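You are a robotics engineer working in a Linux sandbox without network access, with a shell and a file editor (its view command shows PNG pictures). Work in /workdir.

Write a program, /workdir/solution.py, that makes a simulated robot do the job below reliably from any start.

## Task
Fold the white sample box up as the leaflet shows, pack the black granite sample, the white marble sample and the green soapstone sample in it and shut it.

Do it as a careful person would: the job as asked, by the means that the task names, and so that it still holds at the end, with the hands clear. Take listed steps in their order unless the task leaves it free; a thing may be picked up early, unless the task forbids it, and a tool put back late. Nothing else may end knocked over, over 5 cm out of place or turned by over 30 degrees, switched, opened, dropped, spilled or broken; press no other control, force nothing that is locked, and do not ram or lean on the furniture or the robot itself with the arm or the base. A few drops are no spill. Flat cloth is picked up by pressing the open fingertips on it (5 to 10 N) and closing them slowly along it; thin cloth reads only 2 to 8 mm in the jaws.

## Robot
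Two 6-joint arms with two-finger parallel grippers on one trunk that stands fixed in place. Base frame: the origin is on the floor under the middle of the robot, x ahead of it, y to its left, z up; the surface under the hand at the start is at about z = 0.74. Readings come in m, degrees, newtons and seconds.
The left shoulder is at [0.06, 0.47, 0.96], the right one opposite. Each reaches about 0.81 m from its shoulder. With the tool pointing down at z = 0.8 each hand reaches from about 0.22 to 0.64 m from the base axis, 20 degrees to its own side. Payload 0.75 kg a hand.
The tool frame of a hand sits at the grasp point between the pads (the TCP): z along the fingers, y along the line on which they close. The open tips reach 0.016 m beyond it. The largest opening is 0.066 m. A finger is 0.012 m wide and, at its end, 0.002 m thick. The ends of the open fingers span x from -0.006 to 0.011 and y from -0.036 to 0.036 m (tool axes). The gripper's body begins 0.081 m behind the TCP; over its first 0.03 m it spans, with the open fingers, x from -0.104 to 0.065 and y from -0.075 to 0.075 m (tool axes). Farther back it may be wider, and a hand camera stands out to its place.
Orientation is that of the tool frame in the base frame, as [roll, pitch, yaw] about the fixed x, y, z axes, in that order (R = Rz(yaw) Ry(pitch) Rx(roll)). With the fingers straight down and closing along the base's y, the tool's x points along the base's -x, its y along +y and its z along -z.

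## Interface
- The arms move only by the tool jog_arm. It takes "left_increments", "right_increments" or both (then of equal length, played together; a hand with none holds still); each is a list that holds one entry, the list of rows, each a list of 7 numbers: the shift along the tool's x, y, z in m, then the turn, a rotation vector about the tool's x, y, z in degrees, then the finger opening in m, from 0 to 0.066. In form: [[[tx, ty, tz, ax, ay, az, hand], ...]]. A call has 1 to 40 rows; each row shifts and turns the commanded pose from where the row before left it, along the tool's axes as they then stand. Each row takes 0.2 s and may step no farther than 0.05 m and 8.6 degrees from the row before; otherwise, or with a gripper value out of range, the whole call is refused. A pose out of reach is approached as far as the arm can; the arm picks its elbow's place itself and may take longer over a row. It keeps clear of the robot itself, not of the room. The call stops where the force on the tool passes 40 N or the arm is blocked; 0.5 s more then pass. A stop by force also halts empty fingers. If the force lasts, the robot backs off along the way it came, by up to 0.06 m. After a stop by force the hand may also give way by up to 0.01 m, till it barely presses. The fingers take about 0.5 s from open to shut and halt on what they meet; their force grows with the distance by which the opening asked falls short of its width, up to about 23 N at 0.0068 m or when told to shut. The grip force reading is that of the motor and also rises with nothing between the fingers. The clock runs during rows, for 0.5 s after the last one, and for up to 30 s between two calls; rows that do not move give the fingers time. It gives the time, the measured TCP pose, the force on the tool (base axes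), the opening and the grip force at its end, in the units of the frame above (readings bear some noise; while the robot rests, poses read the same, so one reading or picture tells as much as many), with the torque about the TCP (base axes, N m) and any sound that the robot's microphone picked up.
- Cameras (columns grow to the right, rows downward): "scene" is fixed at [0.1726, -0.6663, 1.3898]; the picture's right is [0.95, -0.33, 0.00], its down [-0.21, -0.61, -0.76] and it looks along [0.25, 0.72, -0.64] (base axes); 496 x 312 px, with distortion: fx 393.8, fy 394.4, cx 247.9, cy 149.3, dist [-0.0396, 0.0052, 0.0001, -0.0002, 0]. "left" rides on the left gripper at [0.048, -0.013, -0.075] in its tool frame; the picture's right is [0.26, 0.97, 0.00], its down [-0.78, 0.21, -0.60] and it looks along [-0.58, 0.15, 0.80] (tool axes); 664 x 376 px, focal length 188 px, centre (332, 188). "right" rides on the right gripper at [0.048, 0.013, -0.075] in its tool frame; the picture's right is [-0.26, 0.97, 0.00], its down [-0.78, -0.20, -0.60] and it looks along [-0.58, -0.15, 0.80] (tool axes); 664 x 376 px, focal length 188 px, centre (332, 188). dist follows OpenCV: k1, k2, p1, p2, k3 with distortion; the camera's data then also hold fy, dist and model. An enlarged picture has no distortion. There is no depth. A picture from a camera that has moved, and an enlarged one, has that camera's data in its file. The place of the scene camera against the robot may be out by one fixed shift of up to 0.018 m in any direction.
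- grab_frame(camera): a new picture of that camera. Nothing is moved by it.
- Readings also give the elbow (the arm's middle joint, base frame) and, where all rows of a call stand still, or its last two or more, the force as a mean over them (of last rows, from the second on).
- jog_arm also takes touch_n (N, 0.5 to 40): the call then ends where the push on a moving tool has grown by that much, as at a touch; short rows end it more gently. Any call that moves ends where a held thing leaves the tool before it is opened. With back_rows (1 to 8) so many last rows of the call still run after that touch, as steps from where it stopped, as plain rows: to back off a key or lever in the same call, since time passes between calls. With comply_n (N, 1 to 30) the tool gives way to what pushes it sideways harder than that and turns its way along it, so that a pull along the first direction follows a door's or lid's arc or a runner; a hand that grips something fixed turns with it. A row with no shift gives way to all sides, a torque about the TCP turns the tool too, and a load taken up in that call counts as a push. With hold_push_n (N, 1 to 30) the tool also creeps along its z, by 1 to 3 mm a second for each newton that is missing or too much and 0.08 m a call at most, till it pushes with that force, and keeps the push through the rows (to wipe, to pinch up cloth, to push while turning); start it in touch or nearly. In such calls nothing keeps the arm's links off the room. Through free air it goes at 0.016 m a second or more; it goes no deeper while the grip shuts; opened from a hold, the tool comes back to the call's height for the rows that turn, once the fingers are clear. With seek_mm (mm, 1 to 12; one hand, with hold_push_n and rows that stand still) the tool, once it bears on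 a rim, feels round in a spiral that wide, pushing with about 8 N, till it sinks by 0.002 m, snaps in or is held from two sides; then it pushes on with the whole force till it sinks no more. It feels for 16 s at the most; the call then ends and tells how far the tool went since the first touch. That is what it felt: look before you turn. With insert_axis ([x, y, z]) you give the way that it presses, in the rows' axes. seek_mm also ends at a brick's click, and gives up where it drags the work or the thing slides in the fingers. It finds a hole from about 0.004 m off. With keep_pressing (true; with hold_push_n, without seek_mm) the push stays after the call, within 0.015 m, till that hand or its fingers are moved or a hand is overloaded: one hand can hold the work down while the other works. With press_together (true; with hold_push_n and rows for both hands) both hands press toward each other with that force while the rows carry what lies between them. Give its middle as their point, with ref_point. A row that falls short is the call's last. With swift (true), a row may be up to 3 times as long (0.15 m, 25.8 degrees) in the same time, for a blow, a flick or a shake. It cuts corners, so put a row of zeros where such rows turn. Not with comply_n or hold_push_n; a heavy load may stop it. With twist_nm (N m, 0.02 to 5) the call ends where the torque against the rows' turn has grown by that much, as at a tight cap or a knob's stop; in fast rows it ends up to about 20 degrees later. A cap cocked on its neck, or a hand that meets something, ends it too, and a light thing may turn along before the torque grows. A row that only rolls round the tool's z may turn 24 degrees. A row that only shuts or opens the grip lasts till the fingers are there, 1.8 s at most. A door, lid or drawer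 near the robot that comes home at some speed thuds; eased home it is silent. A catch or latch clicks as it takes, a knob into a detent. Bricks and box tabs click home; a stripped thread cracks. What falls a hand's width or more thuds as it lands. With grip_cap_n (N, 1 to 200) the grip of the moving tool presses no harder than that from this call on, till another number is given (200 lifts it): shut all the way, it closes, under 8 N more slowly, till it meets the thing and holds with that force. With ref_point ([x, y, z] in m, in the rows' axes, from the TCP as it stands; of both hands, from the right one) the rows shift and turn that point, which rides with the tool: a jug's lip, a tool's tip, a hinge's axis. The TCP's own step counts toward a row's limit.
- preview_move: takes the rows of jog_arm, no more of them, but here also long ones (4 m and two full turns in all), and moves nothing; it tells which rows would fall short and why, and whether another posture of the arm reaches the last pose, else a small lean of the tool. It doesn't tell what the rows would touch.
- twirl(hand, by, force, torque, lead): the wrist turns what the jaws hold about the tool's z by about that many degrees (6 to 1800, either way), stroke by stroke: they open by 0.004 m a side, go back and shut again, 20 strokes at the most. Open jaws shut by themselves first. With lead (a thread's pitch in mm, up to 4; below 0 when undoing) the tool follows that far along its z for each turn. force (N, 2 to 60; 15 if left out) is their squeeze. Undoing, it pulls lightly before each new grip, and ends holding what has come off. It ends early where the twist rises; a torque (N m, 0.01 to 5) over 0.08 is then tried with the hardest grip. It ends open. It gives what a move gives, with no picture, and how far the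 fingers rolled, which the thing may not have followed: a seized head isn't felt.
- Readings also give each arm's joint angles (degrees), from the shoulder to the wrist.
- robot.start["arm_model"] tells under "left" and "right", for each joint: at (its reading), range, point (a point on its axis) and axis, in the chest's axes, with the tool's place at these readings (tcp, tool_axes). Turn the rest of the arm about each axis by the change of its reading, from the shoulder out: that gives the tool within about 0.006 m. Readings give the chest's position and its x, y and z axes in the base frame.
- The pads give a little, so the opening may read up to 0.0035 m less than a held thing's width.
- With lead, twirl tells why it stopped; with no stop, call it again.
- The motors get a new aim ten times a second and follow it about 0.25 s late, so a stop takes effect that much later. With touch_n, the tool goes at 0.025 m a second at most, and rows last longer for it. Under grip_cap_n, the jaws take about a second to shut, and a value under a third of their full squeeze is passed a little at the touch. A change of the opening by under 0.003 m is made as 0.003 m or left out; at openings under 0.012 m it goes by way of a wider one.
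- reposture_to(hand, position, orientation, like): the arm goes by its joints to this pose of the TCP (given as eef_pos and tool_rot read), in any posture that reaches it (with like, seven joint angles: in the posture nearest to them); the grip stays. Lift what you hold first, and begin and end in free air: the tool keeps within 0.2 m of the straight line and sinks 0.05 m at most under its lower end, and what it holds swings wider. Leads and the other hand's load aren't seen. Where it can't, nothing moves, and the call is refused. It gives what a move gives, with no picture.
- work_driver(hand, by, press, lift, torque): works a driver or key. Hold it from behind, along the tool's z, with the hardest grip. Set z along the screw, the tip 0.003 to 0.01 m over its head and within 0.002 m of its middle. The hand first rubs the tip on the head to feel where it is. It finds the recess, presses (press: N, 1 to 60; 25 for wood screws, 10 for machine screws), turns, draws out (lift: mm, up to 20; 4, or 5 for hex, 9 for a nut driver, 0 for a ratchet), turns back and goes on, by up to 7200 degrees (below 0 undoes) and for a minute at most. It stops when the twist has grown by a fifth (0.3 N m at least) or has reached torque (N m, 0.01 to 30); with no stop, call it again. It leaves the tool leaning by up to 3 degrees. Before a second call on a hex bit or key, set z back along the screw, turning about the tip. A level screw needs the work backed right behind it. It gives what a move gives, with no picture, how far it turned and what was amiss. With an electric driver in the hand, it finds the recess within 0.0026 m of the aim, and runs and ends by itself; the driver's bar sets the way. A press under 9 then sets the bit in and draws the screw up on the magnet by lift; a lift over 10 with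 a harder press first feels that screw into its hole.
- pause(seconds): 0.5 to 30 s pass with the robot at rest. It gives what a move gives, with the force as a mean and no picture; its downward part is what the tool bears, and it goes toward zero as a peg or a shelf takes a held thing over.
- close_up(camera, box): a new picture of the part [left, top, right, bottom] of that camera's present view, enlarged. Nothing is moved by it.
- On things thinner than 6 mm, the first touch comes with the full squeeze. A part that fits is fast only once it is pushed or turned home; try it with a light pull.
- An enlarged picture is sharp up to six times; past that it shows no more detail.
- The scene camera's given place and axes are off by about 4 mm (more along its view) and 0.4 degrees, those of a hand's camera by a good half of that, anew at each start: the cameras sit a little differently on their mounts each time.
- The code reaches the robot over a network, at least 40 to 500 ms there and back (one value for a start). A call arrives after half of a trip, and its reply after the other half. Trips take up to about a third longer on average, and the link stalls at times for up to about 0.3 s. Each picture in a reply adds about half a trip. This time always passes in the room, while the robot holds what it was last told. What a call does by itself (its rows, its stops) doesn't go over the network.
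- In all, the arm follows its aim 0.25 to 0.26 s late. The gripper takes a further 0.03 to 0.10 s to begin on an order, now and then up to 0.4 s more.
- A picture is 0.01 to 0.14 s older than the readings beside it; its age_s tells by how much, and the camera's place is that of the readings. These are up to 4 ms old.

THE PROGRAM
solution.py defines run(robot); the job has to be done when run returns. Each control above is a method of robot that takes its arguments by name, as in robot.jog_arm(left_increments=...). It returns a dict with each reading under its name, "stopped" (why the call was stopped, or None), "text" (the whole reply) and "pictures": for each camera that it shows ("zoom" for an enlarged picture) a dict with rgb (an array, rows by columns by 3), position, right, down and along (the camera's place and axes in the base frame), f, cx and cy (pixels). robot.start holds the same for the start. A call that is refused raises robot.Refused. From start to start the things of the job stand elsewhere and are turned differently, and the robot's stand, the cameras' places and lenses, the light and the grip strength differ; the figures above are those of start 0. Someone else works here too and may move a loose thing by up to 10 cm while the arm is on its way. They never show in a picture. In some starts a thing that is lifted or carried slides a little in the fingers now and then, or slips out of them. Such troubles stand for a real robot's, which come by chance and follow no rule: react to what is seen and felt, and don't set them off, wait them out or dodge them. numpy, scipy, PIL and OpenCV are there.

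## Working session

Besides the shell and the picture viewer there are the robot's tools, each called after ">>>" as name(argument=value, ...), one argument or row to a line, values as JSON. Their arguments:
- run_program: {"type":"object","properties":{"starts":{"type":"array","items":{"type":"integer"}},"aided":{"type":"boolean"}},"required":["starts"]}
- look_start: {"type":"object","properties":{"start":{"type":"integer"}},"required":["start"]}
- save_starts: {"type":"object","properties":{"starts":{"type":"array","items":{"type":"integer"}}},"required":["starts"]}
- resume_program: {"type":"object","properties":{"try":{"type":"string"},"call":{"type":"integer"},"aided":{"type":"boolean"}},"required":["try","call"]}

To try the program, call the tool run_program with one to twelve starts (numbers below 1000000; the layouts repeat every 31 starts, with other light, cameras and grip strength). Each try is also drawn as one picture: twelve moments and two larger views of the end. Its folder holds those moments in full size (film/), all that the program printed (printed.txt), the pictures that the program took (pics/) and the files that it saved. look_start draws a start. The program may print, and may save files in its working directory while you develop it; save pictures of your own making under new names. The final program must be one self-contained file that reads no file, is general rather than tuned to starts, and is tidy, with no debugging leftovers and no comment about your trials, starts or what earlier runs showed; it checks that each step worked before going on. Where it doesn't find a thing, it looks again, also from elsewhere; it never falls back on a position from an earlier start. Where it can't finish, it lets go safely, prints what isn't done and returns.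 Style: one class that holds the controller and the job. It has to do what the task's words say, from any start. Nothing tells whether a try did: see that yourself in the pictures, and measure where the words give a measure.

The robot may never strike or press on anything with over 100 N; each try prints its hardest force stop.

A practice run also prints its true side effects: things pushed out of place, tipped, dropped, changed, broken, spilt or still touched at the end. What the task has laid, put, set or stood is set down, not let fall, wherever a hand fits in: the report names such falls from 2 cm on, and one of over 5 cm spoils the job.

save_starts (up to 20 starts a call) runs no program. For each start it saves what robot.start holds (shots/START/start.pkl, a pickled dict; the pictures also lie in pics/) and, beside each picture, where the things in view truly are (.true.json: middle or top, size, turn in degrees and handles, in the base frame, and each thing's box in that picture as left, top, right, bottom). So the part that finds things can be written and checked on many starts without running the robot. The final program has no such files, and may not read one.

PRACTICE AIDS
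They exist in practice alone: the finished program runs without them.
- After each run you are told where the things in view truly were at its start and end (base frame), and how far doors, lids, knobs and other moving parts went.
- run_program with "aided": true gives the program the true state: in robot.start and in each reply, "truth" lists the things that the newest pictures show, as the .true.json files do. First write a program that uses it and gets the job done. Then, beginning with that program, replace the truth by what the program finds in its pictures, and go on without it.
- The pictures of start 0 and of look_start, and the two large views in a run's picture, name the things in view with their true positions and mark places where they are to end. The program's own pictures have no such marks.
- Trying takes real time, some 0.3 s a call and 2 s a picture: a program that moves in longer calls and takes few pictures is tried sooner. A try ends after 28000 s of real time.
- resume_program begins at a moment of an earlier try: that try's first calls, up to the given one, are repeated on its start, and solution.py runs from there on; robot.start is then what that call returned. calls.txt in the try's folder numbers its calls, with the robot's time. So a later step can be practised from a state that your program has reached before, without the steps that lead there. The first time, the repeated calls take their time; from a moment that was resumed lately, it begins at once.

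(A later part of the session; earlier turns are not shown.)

```bash
cd /workdir && cat src/20_see.py tools/dev.py tools/x5.py tools/old_pinch.py tools/lg.sh
```

```text
    # ---------------------------------------------------------------- the model of the box

    @staticmethod
    def model_edges(spacing=4 * MM):
        """Points on the blank's cut edges: panel number, place, outward direction, and whether wood lies beyond."""
        found = []

        def add(name, a, b, outward, wide):
            count = max(1, int(np.linalg.norm(b - a) / spacing))
            for share in (np.arange(count) + 0.5) / count:
                found.append((NAMES.index(name), *(a + share * (b - a)), 0, *outward, 0, wide))

        for name, (_, _, _, outline, uncut) in PANELS.items():
            corners = np.array(outline) * MM
            following = np.roll(corners, -1, 0)
            sense = np.sign(np.sum(corners[:, 0] * following[:, 1] - corners[:, 1] * following[:, 0]))
            for k, (a, b) in enumerate(zip(corners, following)):
                if k not in uncut:
                    along = unit(b - a)
                    slit = name in ("front", "back") or ("ear" in name and k == 4)
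                    add(name, a, b, sense * np.array([along[1], -along[0]]), not slit)
        for s in (1, -1):
            for y, outward in ((SLOT[2], 1), (SLOT[3], -1)):
                add("base", np.array([s * SLOT[0], y]) * MM, np.array([s * SLOT[1], y]) * MM, (0, outward), False)
        found = np.array(found)
        return found[:, 0].astype(int), found[:, 1:4], found[:, 4:7], found[:, 7] > 0

    def box(self):
        """The frame of the box: the middle of its base, on the table."""
        x, y, yaw = self.state[BOX_AT:BOX_AT + 3]
        return frame(turn(EZ * yaw), (x, y, TABLE))

    def fold(self, name):
        return self.state[FOLD_AT + NAMES.index(name)] / DEG

    def panel_poses(self, folds=None):
        """For each panel, the pose that takes the flat blank's coordinates to the room. folds overrides angles."""
        poses = {}
        for name, (parent, pivot, axis, _, _) in PANELS.items():
            if parent is None:
                poses[name] = self.box()
            else:
                angle = (folds or {}).get(name, self.fold(name))
                axes, pivot = turn(np.r_[axis, 0] * angle * DEG), np.r_[np.array(pivot) * MM, CARD / 2]
                poses[name] = poses[parent] @ frame(axes, pivot - axes @ pivot)
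        return poses

    def doubt(self, index, spread, value=None):
        """Forgets what is known of one estimated quantity."""
        self.cov[index], self.cov[:, index] = 0, 0
        self.cov[index, index] = spread ** 2
        if value is not None:
            self.state[index] = value

    def doubt_box(self, shift, yaw):
        for k, spread in enumerate((shift, shift, yaw)):
            self.cov[BOX_AT + k, BOX_AT + k] += spread ** 2

    def expect(self, name, angle, spread):
        self.doubt(FOLD_AT + NAMES.index(name), spread * DEG, angle * DEG)

    # ---------------------------------------------------------------- the cameras

    def take(self, camera):
        """A picture, with the channels that the searches use."""
        return self.prepare(camera, self.robot.grab_frame(camera=camera)["pictures"][camera])

    def prepare(self, camera, picture):
        rgb = cv2.GaussianBlur(picture["rgb"].astype("f4"), (0, 0), 0.7)
        bright = np.percentile(rgb.max(2), 90)
        dark = cv2.morphologyEx((rgb.max(2) < 0.3 * bright).astype("u1"), cv2.MORPH_OPEN, np.ones((7, 7), "u1"))
        view = dict(picture, camera=camera, smooth=rgb, blue=rgb[..., 2] / bright, grey=rgb.mean(2) / bright,
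                    warmth=(rgb[..., 0] - rgb[..., 2]) / (rgb[..., 0] + rgb[..., 2] + 10),
                    masked=cv2.dilate(dark, np.ones((7, 7), "u1")))
        if camera in HANDS:
            view["joints"], view["gap"] = self.joints[camera].copy(), self.opening(camera)
        return view

    def mount(self, hand):
        own = self.state[ARM_AT[hand]:]
        shift, axes = MOUNT[hand]
        return frame(turn(np.array(axes) * DEG) @ turn(own[9:12]), np.array(shift) * MM + own[6:9])

    def camera(self, view):
        """The camera's pose, and its twist (velocity at the origin, rate of turn) for each estimated quantity."""
        twists = np.zeros((STATE_SIZE, 6))

        def spin(index, axes, point):
            twists[index:index + len(axes)] = np.c_[np.cross(point, axes), axes]

        if view["camera"] == "scene":
            own = self.state[SCENE_AT:]
            axes = Rotation.from_matrix(np.c_[view["right"], view["down"], view["along"]]).as_matrix()
            pose = frame(turn(own[3:6]) @ axes, view["position"] + own[:3])
            twists[SCENE_AT:SCENE_AT + 3, :3] = np.eye(3)
            spin(SCENE_AT + 3, np.eye(3), pose[:3, 3])
            return pose, twists
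        hand, shake = view["camera"], self.state[SHAKE_AT:SHAKE_AT + 6]
        at = ARM_AT[hand]
        tool, points, axes = self.true_chain(hand, view["joints"])
        tool = frame(turn(shake[3:]) @ tool[:3, :3], tool[:3, 3] + shake[:3])
        pose = tool @ self.mount(hand)
        spin(at, axes, points)
        twists[at + 6:at + 9, :3] = tool[:3, :3].T
        spin(at + 9, pose[:3, :3].T, pose[:3, 3])
        twists[at + 12:at + 15, :3] = twists[SHAKE_AT:SHAKE_AT + 3, :3] = np.eye(3)
        spin(SHAKE_AT + 3, np.eye(3), tool[:3, 3])
        return pose, twists

    @staticmethod
    def project(view, pose, points):
        """Pixels and depths of points."""
        local = (np.asarray(points) - pose[:3, 3]) @ pose[:3, :3]
        flat = local[..., :2] / np.maximum(local[..., 2:], 1e-3)
        if view.get("dist") is not None:
            square = np.minimum(np.sum(flat ** 2, -1, keepdims=True), 2.0)
            flat = flat * (1 + view["dist"][0] * square + view["dist"][1] * square ** 2)
        return flat * (view["f"], view.get("fy", view["f"])) + (view["cx"] - 0.5, view["cy"] - 0.5), local[..., 2]

    def across(self, view, pose, points, along, outward):
        """Pixels of edge points, the edge's outward normal in the picture, and how a shift in the room moves it."""
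        pixels, depth = self.project(view, pose, points)
        slope = np.stack([self.project(view, pose, points + 1e-4 * e)[0] - pixels for e in np.eye(3)], -1) / 1e-4
        tangent = unit(np.einsum("nij,nj->ni", slope, along))
        normal = np.c_[tangent[:, 1], -tangent[:, 0]]
        normal *= np.sign(np.einsum("ni,nij,nj->n", normal, slope, outward))[:, None]
        size = np.array(view["grey"].shape[::-1])
        inside = (depth > 0.02) & (pixels > 3).all(1) & (pixels < size - 4).all(1)
        return pixels, normal, np.einsum("ni,nij->nj", normal, slope), inside

    def hidden(self, eye, points, poses):
        """Which points lie behind a panel, as seen from the eye."""
        behind = np.zeros(len(points), bool)
        for name, pose in poses.items():
            back = np.linalg.inv(pose)
            start, ends = carry(back, eye) - EZ * CARD / 2, carry(back, points) - EZ * CARD / 2
            crossing = (start[2] * ends[:, 2] < 0) & (np.abs(ends[:, 2]) > 0.6 * CARD)
            hit = start[:2] + (ends[crossing, :2] - start[:2]) * (start[2] / (start[2] - ends[crossing, 2:]))
            behind[crossing] |= self.outside_by(name, hit) < 2 * MM
        return behind

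    @staticmethod
    def outside_by(name, points):
        """How far points in a panel's plane lie outside its convex outline; below zero inside."""
        corners = cv2.convexHull(np.array(PANELS[name][3], "f4"))[:, 0] * MM
        along = unit(np.roll(corners, -1, 0) - corners)
        normals = np.c_[along[:, 1], -along[:, 0]]
        return (points @ normals.T - np.sum(corners * normals, 1)).max(-1)

    def box_points(self, view, folds=None, visible_only=True):
        """The cut edges on the faces that the camera sees: pixels, normals, derivatives by the state, and which show."""
        owner, flat, outward, _ = self.edges
        pose, twists = self.camera(view)
        poses = self.panel_poses(folds)
        stack = np.array([poses[name] for name in NAMES])
        axes, origin = stack[owner, :3, :3], stack[owner, :3, 3]
        points = np.einsum("nij,nj->ni", axes, flat + EZ * CARD / 2) + origin
        facing = np.sum(unit(pose[:3, 3] - points) * axes[:, :, 2], 1)
        points += axes[:, :, 2] * np.sign(facing)[:, None] * CARD / 2
        outward = np.einsum("nij,nj->ni", axes, outward)
        pixels, normal, slope, shows = self.across(view, pose, points, np.cross(outward, axes[:, :, 2]), outward)
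        shows &= np.abs(facing) > 0.12
        if visible_only:
            shows[shows] = ~self.hidden(pose[:3, 3], points[shows], poses)
        wrench = np.c_[slope, np.cross(points, slope)]
        jacobian = -wrench @ twists.T
        jacobian[:, BOX_AT:BOX_AT + 2] = slope[:, :2]
        jacobian[:, BOX_AT + 2] = wrench @ np.r_[np.cross(poses["base"][:3, 3], EZ), EZ]
        moves = np.eye(len(NAMES), dtype=bool)
        for k, name in enumerate(NAMES[1:], 1):
            parent, pivot, axis = PANELS[name][:3]
            moves[k] |= moves[NAMES.index(parent)]
            axis, pivot = poses[name][:3, :3] @ np.r_[axis, 0], carry(poses[name], np.r_[np.array(pivot) * MM, CARD / 2])
            jacobian[:, FOLD_AT + k] = wrench @ np.r_[np.cross(pivot, axis), axis]
        jacobian[:, FOLD_AT:] *= moves[owner]
        return pixels, normal, jacobian, shows

    def finger_points(self, view):
        """As box_points, for the outline of the two open fingertips in their own hand's picture."""
        hand = view["camera"]
        points, along, outward = [], [], []
        for s in (1, -1):
            near, far = np.array([9.0, s * 500 * view["gap"], 16]), np.array([-0.6, s * 500 * view["gap"], 16])
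            for a, b, out in ((near, far, EZ), (far, far + (-8.8, s * 2.4, -25), -EX),
                              (near + (0, s * 2.5, 0), near + (5.3, s * 12.6, -25), EX + s * EY)):
                for share in np.linspace(0.2, 0.8, 6):
                    points.append((a + share * (b - a)) * MM)
                    along.append(unit(b - a))
                    outward.append(out)
        points, pose = np.array(points), self.mount(hand)
        pixels, normal, slope, shows = self.across(view, pose, points, np.array(along), np.array(outward, float))
        jacobian = np.zeros((len(points), STATE_SIZE))
        at = ARM_AT[hand]
        jacobian[:, at + 6:at + 9] = -slope
        jacobian[:, at + 9:at + 12] = -np.cross(points - pose[:3, 3], slope) @ pose[:3, :3]
        return pixels, normal, jacobian, shows

    @staticmethod
    def strongest_step(image, mask, pixels, normal, reach, width, least):
        """Along each normal, where the image falls most steeply within reach: offsets, and which are clear."""
        pitch = 1.0 if reach.max() > 8 else 0.5
        offsets = np.arange(-np.ceil(reach.max()) - 3, np.ceil(reach.max()) + 3.01, pitch)
        grid = pixels[:, None] + normal[:, None] * offsets[None, :, None]
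        drop = sample(image, grid - normal[:, None] * width / 2) - sample(image, grid + normal[:, None] * width / 2)
        if mask is not None:
            drop *= sample(mask, grid) == 0
        peak = np.zeros_like(drop)
        peak[:, 1:-1] = drop[:, 1:-1] * ((drop[:, 1:-1] >= drop[:, :-2]) & (drop[:, 1:-1] >= drop[:, 2:]))
        peak *= np.abs(offsets) <= reach[:, None]
        best = np.clip((peak * np.exp(-0.5 * (offsets / reach[:, None]) ** 2)).argmax(1), 1, len(offsets) - 2)
        a, b, c = (drop[np.arange(len(best)), best + k] for k in (-1, 0, 1))
        clear = (peak[np.arange(len(best)), best] > least) & (a > 0) & (c > 0)
        return offsets[best] + pitch * np.clip(0.5 * (a - c) / (a - 2 * b + c - 1e-9), -1, 1), clear

    def adjust(self, view, model, measure, limits):
        """Fits the estimate to the edges of a picture, from coarse to fine. Returns which show and which fit."""
        prior, cov = self.state.copy(), self.cov
        fitting = shows = None
        gain = np.zeros_like(cov)
        for limit in limits:
            pixels, normal, jacobian, shows = model(view)
            reach = np.clip(2.5 + 3 * np.sqrt(np.sum(jacobian @ cov * jacobian, 1)), 0, limit)
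            fitting = np.zeros(len(shows), bool)
            if not shows.any():
                break
            used = np.flatnonzero(shows)
            offset, clear = measure(view, used, pixels[used], normal[used], reach[used])
            used, offset = used[clear], offset[clear]
            jacobian, scale = jacobian[used], np.maximum(reach[used] / 4, 0.7)
            target = offset + jacobian @ (self.state - prior)
            error = offset / 2
            for _ in range(5):
                weight = 1 / (1 + (error / scale) ** 2) / np.maximum(scale, 1.0) ** 2
                information = jacobian.T @ (jacobian * weight[:, None])
                gain = np.linalg.solve(np.eye(STATE_SIZE) + cov @ information, cov)
                change = gain @ (jacobian.T @ (weight * target))
                error = target - jacobian @ change
            self.state = prior + change
            fitting[used] = np.abs(error) < 1.2
        if fitting.any():
            self.cov = (gain + gain.T) / 2
        return shows, fitting

    def measure_card(self, view, used, pixels, normal, reach):
        fine = self.strongest_step(view["blue"], view["masked"], pixels, normal, np.minimum(reach, 8), 1.0, 0.035)
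        if reach.max() <= 8:
            return fine
        offset, clear = self.strongest_step(-view["warmth"], view["masked"], pixels, normal, reach, 4.0, 0.08)
        return np.where(reach > 8, offset, fine[0]), np.where(reach > 8, clear & self.edges[3][used], fine[1])

    def measure_fingers(self, view, _, pixels, normal, reach):
        return self.strongest_step(-view["grey"], None, pixels, normal, reach, 1.0, 0.08)

    def observe(self, view):
        """Corrects the arm, the box and its folds by one picture. Returns which edge points show and which fit."""
        hand = view["camera"]
        for k in range(6):
            self.doubt(SHAKE_AT + k, 0.4 * MM if k < 3 else 0.12 * DEG, 0.0)
        if hand in HANDS:
            travel = np.linalg.norm((view["joints"] - self.seen_at[hand]) * (1, 1, 1, 1, 1, 0.3))
            joints = np.arange(6) + ARM_AT[hand]
            self.cov[joints, joints] += (0.1 * DEG) ** 2 * min(travel, 1.5)
            self.seen_at[hand] = view["joints"]
        shows, fitting = self.adjust(view, self.box_points, self.measure_card, (40, 28, 18, 12, 8, 5, 3, 3))
        shows[shows] = sample(view["masked"], self.box_points(view, visible_only=False)[0][None, shows])[0] == 0
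        return shows, fitting



import pickle
np.set_printoptions(precision=1, suppress=True, linewidth=200)
SHORT = {"front": "front wall", "top": "wall top", "inner": "inner wall", "back": "back wall", "lid": "lid", "flap": "lid flap"}
for _e, _w in (("R", "right"), ("L", "left")):
    SHORT.update({"side" + _e: _w + " side", "front ear" + _e: _w + " front ear", "back ear" + _e: _w + " back ear", "wing" + _e: _w + " lid wing"})


LOG = open("log.txt", "w")
def log(*a): print(*a, file=LOG, flush=True)


class Spy:
    def __init__(s, robot):
        s.r, s.start, s.Refused, s.n, s.truth, s.job, s.last = robot, robot.start, robot.Refused, 0, {}, None, {}
        s.keep(robot.start)
    def keep(s, r):
        s.fresh = set()
        for t in r.get("truth") or []:
            s.truth[t["name"]] = t; s.fresh.add(t["name"])
        if "t" in r: s.t = r["t"]
    def __getattr__(s, name):
        def call(**k):
            r = getattr(s.r, name)(**k); s.n += 1; s.keep(r)
            import sys
            f, who = sys._getframe(1), []
            while f and len(who) < 2:
                if f.f_code.co_name not in ("play", "move_both", "take", "run", "<module>", "<dictcomp>", "<listcomp>"): who.append((f.f_code.co_name, f.f_lineno))
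                f = f.f_back
            o = f"{s.n} t{s.t:.0f} " + (f"{who[1][0]}:{who[1][1]} {who[0][0]}" if len(who) > 1 else "")
            j = s.job
            for h in HANDS:
                if h + "_increments" in k and j is not None:
                    back = np.linalg.inv(j.box()); q = j.solve(h, j.read_pose(r, h))[0]
                    tip = carry(back @ j.true_chain(h, q)[0], TIP); want = carry(back @ j.true_chain(h, j.goal[h])[0], TIP)
                    fm = lambda v: ",".join("%.0f" % x for x in v)
                    o += f" {h[0].upper()} tip {fm(tip / MM)} miss {fm((tip - want) / MM)} F {fm(back[:3, :3] @ r[h + '_wrist_force'])} g{r[h + '_finger_gap'] / MM:.1f}"
            if "camera" in k: o += " " + k["camera"]
            now = {n: s.truth["white sample box " + w]["now"] for n, w in SHORT.items() if "white sample box " + w in s.fresh}
            o += "".join(f" {n}={v:.0f}" for n, v in now.items() if abs(v - s.last.get(n, 0)) > .8)
            s.last.update({n: v for n, v in now.items() if abs(v - s.last.get(n, 0)) > .8})
            b = s.truth.get("white sample box")
            if b and (b["centre"][:2], b["yaw"], b["tilt"]) != s.last.get("box"):
                s.last["box"] = (b["centre"][:2], b["yaw"], b["tilt"]); o += f" box {b['centre'][0] * 1e3:.0f},{b['centre'][1] * 1e3:.0f},{b['yaw'] % 360:.0f}" + (f" tilt{b['tilt']}" if b["tilt"] else "")
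            extra = [l for l in r["text"].split("\n") if l and l != "taken" and not l.startswith(("left_", "right_", "chest", "t:", "stops so far", "left joints", "right joints"))]
            log(o, ("!! " + " | ".join(extra)[:200]) if extra else "")
            return r
        return call


class Dev(Job):
    def __init__(s, robot):
        s.views, s.marks = [], {}
        super().__init__(Spy(robot)); s.robot.job = s
    def true_folds(s):
        return {n: s.robot.truth["white sample box " + w]["now"] for n, w in SHORT.items() if "white sample box " + w in s.robot.fresh}
    def true_box(s):
        b = s.robot.truth.get("white sample box")
        return b and (b["centre"], b["yaw"], b["tilt"])
    def box_from_truth(s):
        c, yaw, _ = s.true_box()
        s.doubt(BOX_AT, .002, c[0]); s.doubt(BOX_AT + 1, .002, c[1]); s.doubt(BOX_AT + 2, .6 * DEG, yaw * DEG)
    def sync(s, h):
        """folds from truth"""
        s.doubt_box(.004, 1.2 * DEG)
        v = s.take(h)
        for n, a in s.true_folds().items(): s.expect(n, a, 1.)
        s.observe(v)
        c, yaw, _ = s.true_box()
        if np.hypot(*(s.state[BOX_AT:BOX_AT + 2] - c[:2])) > .008: log("  LOST BOX"); s.box_from_truth()
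    def take(s, camera):
        v = super().take(camera)
        s.views.append(dict(n=s.robot.n, view={k: v[k] for k in v if k not in ("smooth", "blue", "grey", "warmth", "masked")}, state=s.state.copy(), cov=s.cov.copy(), truth=s.true_folds(), box=s.true_box(), joints=dict(s.joints), gaps={h: s.opening(h) for h in HANDS}))
        return v
    def say(s, tag, h=None):
        o = f"{s.robot.n} t{s.robot.t:.0f} {tag}"
        if h:
            back = np.linalg.inv(s.box()); want = s.true_chain(h, s.goal[h])[0]
            o += f" tip {carry(back @ s.tool(h), TIP) / MM} miss {back[:3, :3] @ s.miss(h, want) / MM} F {(back[:3, :3] @ s.force(h)).round()} g {s.opening(h) / MM:.1f}"
        print(o, {k: v for k, v in s.true_folds().items() if abs(v) > .5}, s.true_box() if s.true_box() != getattr(s, "lastbox", 0) else "")
        s.lastbox = s.true_box()
    def mark(s, name):
        keep = {k: v for k, v in s.__dict__.items() if k not in ("robot", "views", "reply", "marks", "edges", "skin")}
        s.marks[name] = (s.robot.n, pickle.dumps(keep)); print("MARK", name, s.robot.n)
    def dump(s):
        keep = {k: v for k, v in s.__dict__.items() if k not in ("robot", "views", "reply", "marks")}
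        pickle.dump(dict(start={k: v for k, v in s.robot.start.items()}, views=s.views, keep=keep, marks=s.marks), open("log.pkl", "wb"))
    def look(s, h, pose=None):
        if pose is not None: s.travel(h, pose)
        v = s.take(h)
        if s.opening(h) > .06:
            a, b = s.adjust(v, s.finger_points, s.measure_fingers, (14, 8, 4, 3))
        a, b = s.observe(v)
    def observe(s, v):
        a, b = super().observe(v)
        log("   seen", a.sum(), b.sum(), s.state[BOX_AT:BOX_AT + 3] / (MM, MM, DEG), {n: round(s.fold(n)) for n in NAMES if abs(s.fold(n)) > 2})
        return a, b
    def auto(s, h, tips, gap=0, want=(0, 0, -1), closing=None, weight=.02, local=TIP, near=(), far=(), spare=0.):
        """best constant attitude for tips (box mm)"""
        axes = s.attitudes(70, 10, 12); R = s.box()[:3, :3]
        if closing is not None:
            z = axes[::12, :, 2]; c = R @ np.array(closing, float); y = unit(c - z * (z @ c)[:, None])
            axes = np.concatenate([np.stack([np.cross(k * y, z), k * y, z], -1) for k in (1, -1)])
        room = np.min([s.room(h, s.poses_at(s.spot(*p), axes, local), gap, near, far, spare) for p in tips], 0)
        q = s.readings_for(h, s.poses_at(s.spot(*tips[0]), axes, local))[0]
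        score = np.minimum(room, .012) - weight * np.arccos(np.clip(axes[:, :, 2] @ R @ unit(want), -1, 1)) - .001 * np.abs(q[:, 5] - s.goal[h][5]) - (room < 0)
        k = score.argmax(); log("  auto", h, "room %.0f" % (room[k] / MM), "z", (R.T @ axes[k][:, 2]) * 10, "y", (R.T @ axes[k][:, 1]) * 10)
        return lambda *p: s.poses_at(s.spot(*p), axes[k], local)


def run(robot):
    import base64, zlib
    if RESUME:
        job = Exp.__new__(Exp)
        job.__dict__.update(pickle.loads(zlib.decompress(base64.b64decode(RESUME[2]))))
        job.robot, job.views, job.marks, job.edges = Spy(robot), [], {}, job.model_edges()
        job.skin = job.model_skin()
        for k, v in dict(stones={}, holding=None).items(): job.__dict__.setdefault(k, v)
        job.robot.n, job.reply, job.robot.job = RESUME[1], robot.start, job
    else:
        job = Exp(robot)
    try:
        stages = job.STAGES[job.STAGES.index(RESUME[0]) + 1:] if RESUME else job.STAGES
        for name in stages:
            getattr(job, name)()
            job.note(job.robot.pause(seconds=.5)); job.mark(name)
    except Trouble as e:
        print("TROUBLE", e); log("TROUBLE", e)
    finally:
        job.dump()


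class Exp(Dev):
    STAGES = ["cal", "moved", "pinches"]
    STEP, CAP = 99, 16
    def fake(s, **folds):
        if type(s.robot.r).__name__ == "Fake":
            for name, a in folds.items():
                s.robot.truth["white sample box " + SHORT[name]] = dict(now=a); s.expect(name, a, 1)
                s.robot.start["truth"][:] = [t for t in s.robot.start["truth"] if t["name"] != "white sample box " + SHORT[name]]
            for t in s.robot.start["truth"]:
                if t["name"] == "white sample box": t["centre"][:2] = s.state[BOX_AT:BOX_AT + 2]; t["yaw"] = s.state[BOX_AT + 2] / DEG
    def lift(s, name, least):
        for attempt in range(4):
            a = s.fold(name)
            if a > least: break
            h = s.hook(name)
            s.fake(**{name: 25 if a < 12 else least + 10}); s.sync(h)
    def moved(s):
        s.drag(.405, .04, 172 * DEG); s.fake(); s.sync("left")
    def pinches(s):
        for n in ("sideL", "sideR", "inner", "wingL", "flap"):
            try:
                h = s.pinch(n); s.fake(**{n: 25}); s.sync(h)
            except Trouble as e: log("TROUBLE", n, e)
    # ---------------------------------------------------------------- folding with one hand

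    def crease(self, name, along=0.0):
        """A frame on a panel's crease, fixed to its parent: x across the crease toward the panel, z off the inner face."""
        parent, pivot, axis = PANELS[name][:3]
        axis = np.r_[axis, 0.0]
        origin = np.r_[np.array(pivot) * MM, CARD / 2] + along * axis
        return self.panel_poses()[parent] @ frame(np.c_[np.cross(EZ, axis), -axis, EZ], origin)

    @staticmethod
    def straddle(crease, inside, roll, lean, flip, gap):
        """The pose of a hand with one fingertip on the parent panel, so far inside a crease, and the other across it.

        The hand is rolled over the parent panel and leans along the crease, by these angles in degrees.
        """
        axes = turn(-EY * roll * DEG) @ turn(EX * lean * DEG) @ np.c_[flip * EY, flip * EX, -EZ]
        corner = TIP + EX * 4.5 * MM * np.clip(-axes[2, 0] * 8, -1, 1) - EY * flip * gap / 2
        return crease @ frame(axes, np.array([-inside, 0, CARD / 2]) - axes @ corner)

    def tip_heights(self, hand, flip):
        """How high the lowest points of the inner and the outer fingertip are, by the estimate."""
        ends = [[TIP + EX * x + EY * side * flip * self.opening(hand) / 2 for x in (-4.5 * MM, 4.5 * MM)]
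                for side in (-1, 1)]
        return carry(self.tool(hand), ends)[..., 2].min(1) - TABLE

    def ratchet(self, hand, name, width, along, leans, flip, most, goal):
        """Folds a panel up from the table by pinching it edge to crease and rolling the hand, stroke by stroke."""
        def pose(roll, gap, lift=0.0):
            result = self.straddle(self.crease(name, along), inside, roll, np.interp(roll, (0, most), leans), flip, gap)
            result[2, 3] += lift
            return result

        def lean_on(rolls, gap, force, finger=-1, **options):
            self.move(hand, [pose(roll, gap) for roll in rolls], 0.007, push=-force * EZ,
                      at=TIP + EY * finger * flip * gap / 2, **options)
            log("      tips", self.tip_heights(hand, flip) / MM, self.reply[hand + "_grip_force"], self.crease(name)[:3, :3].T @ self.reply[hand + "_moment"] * 10)

        inside, gap = 12 * MM, width + 17 * MM
        self.travel(hand, pose(-6, gap, 25 * MM), gap)
        self.doubt_box(1 * MM, 0.3 * DEG)
        self.observe(self.take(hand))
        self.move(hand, pose(-6, gap, 7 * MM), 0.01, free=True)
        self.settle(hand, pose(-6, gap, 7 * MM), 1.5 * MM)
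        lean_on([-7], gap, 6, 1)
        table = self.tip_heights(hand, flip)[1]
        lean_on([0], gap, 8)
        step = self.tip_heights(hand, flip)[0] - table
        roll = -(step - 0.4 * MM) / gap / DEG
        for _ in range(3):
            lean_on([roll], gap, 20)
            hover = step + np.diff(self.tip_heights(hand, flip))[0]
            if 0.1 * MM < hover < 0.9 * MM:
                break
            roll -= (hover - 0.5 * MM) / gap / DEG
        self.set_gap(hand, gap - 11 * MM, grip_cap_n=9)
        gap = self.opening(hand)
        lean_on([roll + 4], gap, 22)
        self.set_gap(hand, gap - 8 * MM, grip_cap_n=15)
        lean_on(np.linspace(roll + 4, most, 5), gap, 22)
        for stroke in range(6):
            gap = self.opening(hand) + 12 * MM
            self.gap[hand] = gap
            lean_on([most], gap, 6)
            lean_on(np.linspace(most, 0, 4), gap, 8)
            self.set_gap(hand, 0.0, grip_cap_n=12)
            gap = self.opening(hand)
            if gap < 6 * MM:
                break
            lean_on(np.linspace(0, most, 5), gap, 16)
            if self.opening(hand) < 6 * MM:
                break
        inside, gap = 2 * MM, CARD
        self.set_gap(hand, 0.0, grip_cap_n=23)
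        lean_on(np.linspace(0, goal - 90, 4), gap, 4)
        lean_on(np.linspace(goal - 90, 0, 3), gap, 2)
        self.set_gap(hand, 0.03)
        self.move(hand, pose(0, gap, 60 * MM), 0.015)

#!/bin/bash
# compact log: lg.sh run [from]
f=$(ls -d /workdir/runs/$(printf %03d $1)_*)/log.txt
sed -E 's/^([0-9]+ t[0-9]+) [a-zA-Z_]+:[0-9]+/\1/; s/ (L|R) tip [-0-9,]+ miss [-0-9,]+ F [-0-9]+,[-0-9]+,(19|2[0-9]|3[0-9]) g0\.0//; s/\{.*//' $f | grep -v -E "^[0-9]+ t[0-9]+ (set_up|sync|_run_code) ?(left|right)? *$" | cut -c1-170 | awk -v n=${2:-0} '$1+0>=n&&$1+0>0{p=1} p||n==0'
```

```bash
cd /workdir && tools/lg.sh runs/026_start26 27 2>/dev/null | cut -c1-200 | head -150 || true; ls runs
```

```text
003_start9
004_start9
005_start9
006_start16
007_start16
008_start16
009_start9
010_start24
011_start29
012_start18
013_start18
014_start18
015_start26
016_start26
017_start26
018_start26
019_start26
020_start26
021_start26
022_start26
023_start26
024_start26
025_start26
026_start26
```

```bash
cd /workdir && tools/lg.sh 26 27 | head -120
```

```text
28 t52 travel L tip 160,-263,213 miss 1,0,-1 F -7,2,1 g0.0 
29 t55 travel R tip -127,46,25 miss 1,0,-3 F 12,14,3 g66.0 
   seen 145 144 [420.7  40.5 166.9] 
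31 t58 move R tip -126,45,8 miss 2,-1,-0 F 12,15,4 g66.0 
32 t59 move R tip -127,45,7 miss 1,-1,-1 F 12,13,3 g66.0 
33 t60 move R tip -129,47,5 miss -1,2,-3 F -11,-12,-5 g66.0 
34 t60 move R tip -129,46,8 miss -0,-0,-0 F -7,-6,-2 g66.0 
35 t62 move R tip -129,47,5 miss -1,1,1 F 4,0,24 g66.0 
     level 2.4552903190940043
36 t63 move R tip -128,46,8 miss 0,-0,3 F -8,-18,20 g65.5 
     roll 4.8620606527972425
37 t69 set_gap R tip -113,45,5 miss 15,-1,-0 F 10,3,26 g13.3 box 429,39,167 
38 t70 move box 434,38,167 
     roll 6.1 grip 22.9
39 t72 move R tip -113,45,5 miss 12,-0,-5 F -6,-13,14 g0.0 
     roll 12.8 grip 23.1
40 t73 move R tip -114,49,5 miss 10,3,-9 F -7,-13,12 g0.0 box 434,35,167 
     roll 18.7 grip 22.6
41 t75 move R tip -113,53,5 miss 9,7,-12 F -7,-14,11 g0.0 box 433,33,166 
     roll 24.8 grip 22.1
42 t76 move R tip -112,54,5 miss 7,9,-15 F -6,-7,16 g0.0 box 431,32,166 
     roll 31.4 grip 22.8
43 t78 move R tip -111,54,5 miss 4,9,-17 F -7,-7,15 g0.0 box 431,31,166 
     roll 37.8 grip 23.0
44 t80 move R tip -115,45,46 miss 1,-0,-6 F -6,-12,-6 g65.8 box 422,37,167 
   seen 151 151 [424.   38.1 166.7] 
  choose left (-25, 0, -1, 0) room 13.4 False False
46 t85 travel R tip 10,382,215 miss -1,2,1 F -5,-5,0 g65.8 
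47 t90 travel L tip 129,-27,28 miss 1,-2,2 F 6,-6,2 g65.8 
   seen 285 282 [424.9  37.9 166.9] 
49 t92 move L tip 127,-27,7 miss -1,-2,0 F 6,-5,2 g65.8 
50 t93 move L tip 127,-26,7 miss -1,-1,0 F 4,-6,3 g65.8 
51 t95 move L tip 128,-25,2 miss -0,-0,0 F 1,-2,25 g65.8 box 422,36,167 
     level 0.050148285254583085
52 t96 move L tip 128,-25,2 miss -0,0,1 F 2,-5,24 g66.0 
     roll -1.871320066763105
53 t102 set_gap L tip 126,-25,2 miss -2,0,1 F -1,-3,23 g60.6 box 421,37,167 
54 t103 move L tip 126,-25,4 miss -0,0,1 F 2,-0,26 g60.3 sideR=4 box 421,36,167 
     roll 0.7 grip 9.2
55 t105 move L tip 117,-26,6 miss -8,-1,-1 F -4,1,17 g35.9 sideR=0 box 418,38,167 
     roll 7.2 grip 2.0
56 t106 move L tip 114,-29,4 miss -10,-4,-8 F 1,-0,16 g0.0 box 408,45,168 
     roll 14.5 grip 19.1
57 t108 move L tip 114,-29,3 miss -8,-4,-12 F 2,1,14 g0.0 
     roll 21.6 grip 22.5
58 t109 move L tip 114,-29,4 miss -6,-4,-14 F 6,-0,16 g0.0 
     roll 29.1 grip 22.8
59 t111 move 
     roll 37.2 grip 22.2
60 t113 move L tip 116,-23,45 miss -0,2,-7 F -14,9,-6 g66.0 box 426,31,167 
   seen 177 177 [429.4  31.5 166.6] 
  choose left (0, 0, -1, 0) room 9.3 False False
62 t118 travel L tip 0,-136,21 miss 0,2,-6 F -10,5,-4 g66.0 
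   seen 195 194 [431.   30.3 166.5] 
64 t120 move L tip -1,-136,12 miss -1,2,5 F 5,-2,3 g66.0 
65 t121 move L tip 1,-138,8 miss 1,0,1 F 5,-2,3 g66.0 
66 t122 move L tip 2,-138,6 miss 2,-0,-1 F 8,-3,4 g66.0 
67 t123 move L tip 2,-138,6 miss 2,-0,-1 F 8,-3,3 g66.0 
68 t124 move L tip 1,-139,2 miss 1,-1,0 F 4,-1,27 g66.0 
     level 0.2109701923791041
69 t126 move L tip 0,-139,3 miss 0,-1,1 F 7,-1,26 g66.0 
     roll -0.37397112067684174
70 t131 set_gap L tip 1,-136,3 miss 1,2,1 F 2,0,25 g60.6 
71 t132 move L tip 0,-133,4 miss 0,2,1 F 6,0,23 g54.6 
     roll 1.6 grip 2.4
72 t134 move L tip 2,-123,5 miss 2,12,-2 F 4,2,16 g24.7 box 427,35,167 
     roll 7.9 grip 1.6
73 t135 move L tip 5,-120,4 miss 5,14,-7 F 2,0,18 g0.3 box 427,44,167 
     roll 14.5 grip 0.4
74 t137 move L tip 5,-120,4 miss 5,12,-11 F 0,-2,17 g0.0 
     roll 21.5 grip 0.0
75 t138 move 
     roll 28.4 grip 0.1
76 t140 move 
     roll 35.4 grip 0.1
77 t142 move L tip 1,-126,44 miss 1,0,-7 F -9,7,-6 g66.0 box 431,29,167 
   seen 130 130 [435.3  29.  166.6] 
  choose right (-12, 0, -1, 0) room 17.4 False False
79 t146 travel R tip -110,193,24 miss 5,-2,-3 F 10,9,2 g65.8 
   seen 229 226 [435.7  28.8 167. ] 
81 t148 move R tip -114,195,7 miss 2,-0,-0 F 9,9,2 g65.8 
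82 t149 move R tip -114,195,6 miss 1,-0,-1 F 9,8,4 g65.8 
83 t150 move R tip -115,194,7 miss 0,-1,-0 F -4,-3,-1 g65.8 
84 t151 move R tip -115,196,2 miss -0,1,-1 F -2,-3,25 g66.0 
     level 0.33598588247391686
85 t152 move R tip -115,195,3 miss -0,-0,-0 F -3,-4,21 g66.0 
     roll -0.41523763818715015
86 t158 set_gap R tip -114,195,3 miss 2,-0,-0 F 2,-1,22 g61.4 
87 t159 move R tip -110,195,3 miss 3,-0,-1 F 5,1,23 g52.0 box 432,29,167 
     roll 1.1 grip 2.7
88 t161 move R tip -103,194,5 miss 9,-1,-3 F 3,-1,22 g29.9 box 436,29,167 
     roll 6.6 grip 2.0
89 t162 move R tip -98,193,3 miss 13,-2,-8 F -0,-4,13 g0.0 box 444,28,168 
     roll 12.4 grip 22.8
90 t163 move R tip -98,193,3 miss 11,-2,-11 F -4,-7,10 g0.0 
     roll 18.7 grip 22.6
91 t165 move R tip -97,194,3 miss 10,-0,-14 F -7,-9,7 g0.0 box 443,27,168 
     roll 24.8 grip 22.8
92 t166 move R tip -95,197,4 miss 10,2,-15 F -6,-6,7 g0.0 box 441,25,168 
     roll 30.8 grip 22.5
93 t168 move R tip -105,193,46 miss -1,-2,-3 F -6,-7,-6 g65.5 box 435,29,167 
   seen 221 220 [439.2  28.  166.7] 
  choose right (0, 0, -1, 0) room 17.4 False False
95 t173 travel R tip -1,257,26 miss -1,-1,-0 F -6,-6,-5 g65.5 
   seen 99 99 [438.5  29.  166.8] 
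97 t176 move R tip -1,257,9 miss -1,-1,3 F -1,0,3 g65.5 
98 t176 move R tip -0,258,6 miss -0,0,0 F 5,6,3 g65.5 
99 t178 move R tip -0,259,2 miss -0,1,1 F 2,3,26 g65.0 box 435,30,167 
     level 0.3213258395453
100 t179 move R tip -1,259,2 miss -1,1,1 F 4,4,24 g65.8 
     roll -1.3790016026255967
101 t185 set_gap R tip -1,256,2 miss -1,-2,1 F 3,0,21 g58.5 box 435,29,167 
102 t186 move R tip -1,256,4 miss -1,1,1 F 3,3,23 g58.5 flap=4 
     roll 1.0 grip 8.3
103 t188 move R tip 0,249,5 miss 0,-7,-1 F -2,-7,17 g27.0 flap=1 box 433,22,167 
     roll 6.7 grip 2.0
104 t189 move R tip 2,250,4 miss 2,-4,-6 F 2,-1,14 g0.0 box 429,10,167 
     roll 13.5 grip 17.0
105 t191 move R tip 2,250,4 miss 2,-3,-9 F 2,2,13 g0.0 
     roll 19.9 grip 16.9
```

```bash
cd /workdir && (cat runs/017_start26/log.txt 2>/dev/null || cat runs/017_start26/printed.txt) | cut -c1-200 | head -50; echo ------; (cat runs/020_start26/log.txt 2>/dev/null || cat runs/020_start26/printed.txt) | cut -c1-200 | head -40
```

```text
trial 98 15 20 -2.5 0
22 look left 120 108 [446.7  14.4 161.4]
sq 47.9 0.1 gap 56.9 13.6 tip [156.  -11.8   0.4] F [ 2. -1. 20.] M [0.1 8.7 0.1]
5 49.1 4.5 gap 56.7 14.1 tip [155.7 -11.5   3.9] F [11. -4. 21.] M [0.5 8.8 1.8]
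9 50.2 8.3 gap 56.4 13.7 tip [155.5 -11.5   7. ] F [12. -6. 22.] M [2.1 8.9 3.2]
13 51.3 12.3 gap 56.2 13.6 tip [154.5 -11.3  10. ] F [14. -6. 24.] M [1.8 9.4 3. ]
17 52.9 16.0 gap 55.9 14.3 tip [153.6 -11.5  13. ] F [15. -5. 23.] M [1.4 8.9 3.1]
22 54.0 20.1 gap 55.6 13.5 tip [152.2 -11.2  16. ] F [14. -5. 23.] M [1.3 8.7 3.3]
28 55.6 25.6 gap 55.1 13.8 tip [150.3 -11.2  20. ] F [16. -6. 24.] M [0.5 7.9 2.5]
35 57.4 32.2 gap 54.3 13.5 tip [147.2 -11.   24.5] F [18. -7. 26.] M [0.6 7.3 2. ]
37 t62 up tip [127.8 -11.1  54.8] miss [ 0.5 -1.1 -5.2] F [-9.  5. -3.] g 58.5 {'sideR': 10.7} ([0.447, 0.012, 0.742], 161.0, 0)
MARK pinch 39
------
pick (0.0075, np.float64(0.01619275998144088), 0.05, (0, 0), 1)
21 t39 ratchet:763 travel L tip 129,-47,25 miss -1,-1,-2 F -8,4,-5 g61.9 box 445,15,162 
22 t39 side:949 ratchet left 
   seen 110 106 [447.3  13.9 161.1] {}
23 t41 ratchet:766 move L tip 128,-47,12 miss -2,-1,3 F 5,-1,4 g61.9 
24 t42 settle:299 move L tip 130,-47,9 miss -1,-1,1 F 8,-3,2 g61.9 
25 t42 settle:299 move L tip 130,-46,10 miss -1,0,1 F 3,-1,2 g61.9 
26 t43 settle:299 move L tip 130,-46,10 miss -1,0,1 F 3,-1,4 g61.9 
27 t44 lean_on:758 move L tip 130,-47,8 miss -1,-1,7 F 2,-4,23 g62.7 
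      tips [10.2  2. ] 1.5 [-0.4 -9.7 -2.6]
28 t46 lean_on:758 move L tip 130,-48,6 miss -1,-2,1 F 6,-1,12 g61.9 
      tips [4.6 3.8] 0.1 [0.1 5.4 0.6]
29 t47 lean_on:758 move L tip 130,-49,5 miss -0,-3,1 F -9,6,14 g61.4 
      tips [4.9 1.8] 0.1 [ 0.5 -2.8  0.3]
30 t48 lean_on:758 move L tip 130,-49,5 miss -0,-3,1 F 8,-1,24 g61.9 
      tips [4.3 1.9] 0.0 [0.8 8.6 1.6]
31 t54 ratchet:779 set_gap L tip 128,-49,5 miss -2,-3,1 F 2,1,22 g56.2 box 444,15,162 
32 t55 lean_on:758 move L tip 128,-49,7 miss 1,-3,0 F 9,-1,26 g56.2 sideR=5 
      tips [4.3 5.6] 7.5 [ 0.8 10.   2. ]
33 t60 ratchet:782 set_gap L tip 128,-49,7 miss 1,-3,1 F 8,-0,26 g55.4 
34 t65 lean_on:758 move L tip 119,-47,18 miss -2,-1,-3 F 16,-1,30 g45.0 sideR=8 box 444,15,161 
      tips [ 4.8 28.9] 0.1 [ 1.   6.3 -0.2]
35 t66 lean_on:758 move L tip 123,-48,21 miss 2,-2,1 F -0,0,-2 g52.5 box 445,15,161 !! stopped in row 1 (left hand): the force on the tool passed its limit at 43 N (the readings are from after the sto
      tips [ 5.9 35.3] 0.2 [0.8 0.3 0.1]
36 t70 lean_on:758 move L tip 129,-49,6 miss 1,-3,1 F -4,-1,6 g57.2 box 446,14,161 
      tips [4.3 3.3] 0.1 [-0.7  1.4  0.5]
37 t76 ratchet:789 set_gap L tip 131,-47,7 miss 3,-1,2 F -0,-0,8 g38.0 sideR=9 box 450,14,162 
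38 t81 lean_on:758 move L tip 115,-42,19 miss 0,3,4 F 20,-5,31 g37.2 sideR=42 box 461,9,163 
      tips [ 8.2 28.2] 10.5 [ 1.2  7.4 -2.4]
39 t82 lean_on:758 move L tip 115,-43,19 miss -4,3,1 F -10,5,5 g48.1 sideR=17 
      tips [ 5.2 31.9] 0.0 [-0.7  2.2  0.1]
40 t87 lean_on:758 move L tip 122,-48,6 miss -2,-2,1 F -6,2,4 g49.1 sideR=15 
      tips [5.1 3.7] 0.0 [-0.4  1.2  0.2]
41 t92 ratchet:789 set_gap L tip 123,-48,7 miss -1,-2,2 F -2,-1,8 g37.4 sideR=17 box 459,11,164 
42 t97 lean_on:758 move L tip 113,-46,19 miss -1,-1,4 F 22,-7,32 g37.4 sideR=53 box 464,12,166 
      tips [ 7.5 27.9] 12.9 [ 2.7  6.4 -0.6]
43 t98 lean_on:758 move L tip 113,-46,20 miss -6,-1,1 F -11,4,6 g48.6 sideR=23 box 465,12,166 
      tips [ 5.3 32.4] 0.2 [-1.9  0.6 -0.5]
44 t103 lean_on:758 move L tip 120,-48,6 miss -4,-2,1 F -9,3,3 g49.9 
      tips [4.6 3. ] 1.6 [-0.2  1.2  0.4]
```

```bash
cd /workdir && sed -n 35,37p runs/026_start26/calls.txt | cut -c1-900; cat tools/fake.py tools/b.py; cat tools/x4.py
```

```text
35 62.1 s jog_arm
36 63.4 s jog_arm
37 69.0 s jog_arm
"""A kinematic stand-in for dry runs: finds crashes and reach errors without the simulator."""
import sys,pickle,json,runpy,numpy as np
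from scipy.spatial.transform import Rotation as R
class Fake:
    Refused=RuntimeError
    def __init__(s,n):
        s.start=pickle.load(open(f'/workdir/shots/{n}/start.pkl','rb'));T={}
        for c in ['scene','left','right']:
            for t in json.load(open(f'/workdir/shots/{n}/pics/000_{c}.true.json'))['things']: T[t['name']]=t
        s.start['truth']=list(T.values());s.r=dict(s.start);s.r['text']=''
    def jog_arm(s,**k):
        s.r=dict(s.r)
        for h in ('left','right'):
            if h+'_increments' in k:
                p=np.array(s.r[h+'_eef_pos']);q=R.from_euler('xyz',s.r[h+'_tool_rot'],degrees=True)
                for w in k[h+'_increments'][0]:
                    p=p+q.apply(w[:3]);q=q*R.from_rotvec(w[3:6],degrees=True);s.r[h+'_finger_gap']=w[6]
                s.r[h+'_eef_pos']=list(p);s.r[h+'_tool_rot']=list(q.as_euler('xyz',degrees=True));n=len(k[h+'_increments'][0])
        s.r['t']+=.7+.2*n
        return s.r
    def pause(s,**k): return s.r
    def grab_frame(s,camera):
        p=dict(s.start['pictures'][camera]);p['rgb']=p['rgb']*0+128
        return dict(text='',pictures={camera:p},stopped=None)
    def close_up(s,camera,box): return dict(text='',pictures={'zoom':s.grab_frame(camera)['pictures'][camera]},stopped=None)
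if __name__=='__main__':
    import os;os.chdir('/tmp');runpy.run_path('/workdir/solution.py')['run'](Fake(int(sys.argv[1])))
"""b.py x2 [run mark]: builds solution.py for an experiment, optionally resuming after a marked stage."""
import sys,glob,pickle,zlib,base64,py_compile
src="".join(open(f).read() for f in sorted(glob.glob('/workdir/src/*.py')))
res=None
if len(sys.argv)>2:
    d=glob.glob(f'/workdir/runs/{int(sys.argv[2]):03d}_*')[0]
    n,b=pickle.load(open(d+'/log.pkl','rb'))['marks'][sys.argv[3]]
    res=(sys.argv[3],n,base64.b64encode(zlib.compress(b)).decode()); print('resume',d,'call',n)
open('/workdir/solution.py','w').write(src+open('/workdir/tools/dev.py').read()+open(f'/workdir/tools/{sys.argv[1]}.py').read()+f"\nRESUME = {res!r}\n")
py_compile.compile('/workdir/solution.py',doraise=True)


class Exp(Dev):
    STAGES = ["cal", "sides", "ears", "wall", "tucked"]
    STEP = 99
    def fake(s, **folds):
        if type(s.robot.r).__name__ == "Fake":
            for name, a in folds.items():
                s.robot.truth["white sample box " + SHORT[name]] = dict(now=a); s.expect(name, a, 1)
                s.robot.start["truth"][:] = [t for t in s.robot.start["truth"] if t["name"] != "white sample box " + SHORT[name]]
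            for t in s.robot.start["truth"]:
                if t["name"] == "white sample box": t["centre"][:2] = s.state[BOX_AT:BOX_AT + 2]; t["yaw"] = s.state[BOX_AT + 2] / DEG
    def lift(s, name, least):
        for attempt in range(4):
            a = s.fold(name)
            if a > least: break
            h = s.hook(name)
            s.fake(**{name: 25 if a < 12 else least + 10}); s.sync(h)
    def sides(s):
        s.drag(.41, .03, 168 * DEG); s.fake(); s.sync("left")
        s.lift("sideL", 62); s.lift("sideR", 62)
    def ears(s):
        for n in ("front earR", "front earL", "back earL", "back earR"):
            h = s.fold_ear(n); s.fake(**{n: 78}); s.sync(h)
    def wall(s):
        s.STEP = 1
        for attempt in range(3):
            low = s.edge_height("inner") < .008
            h = s.hook("inner")
            s.fake(**(dict(front=22) if low else dict(front=47, top=25, inner=25))); s.sync(h)
            if not low: break
    def tucked(s):
        s.STEP = 1
        h = s.tuck(); s.fake(front=90, top=90, inner=90); s.sync(h)
```

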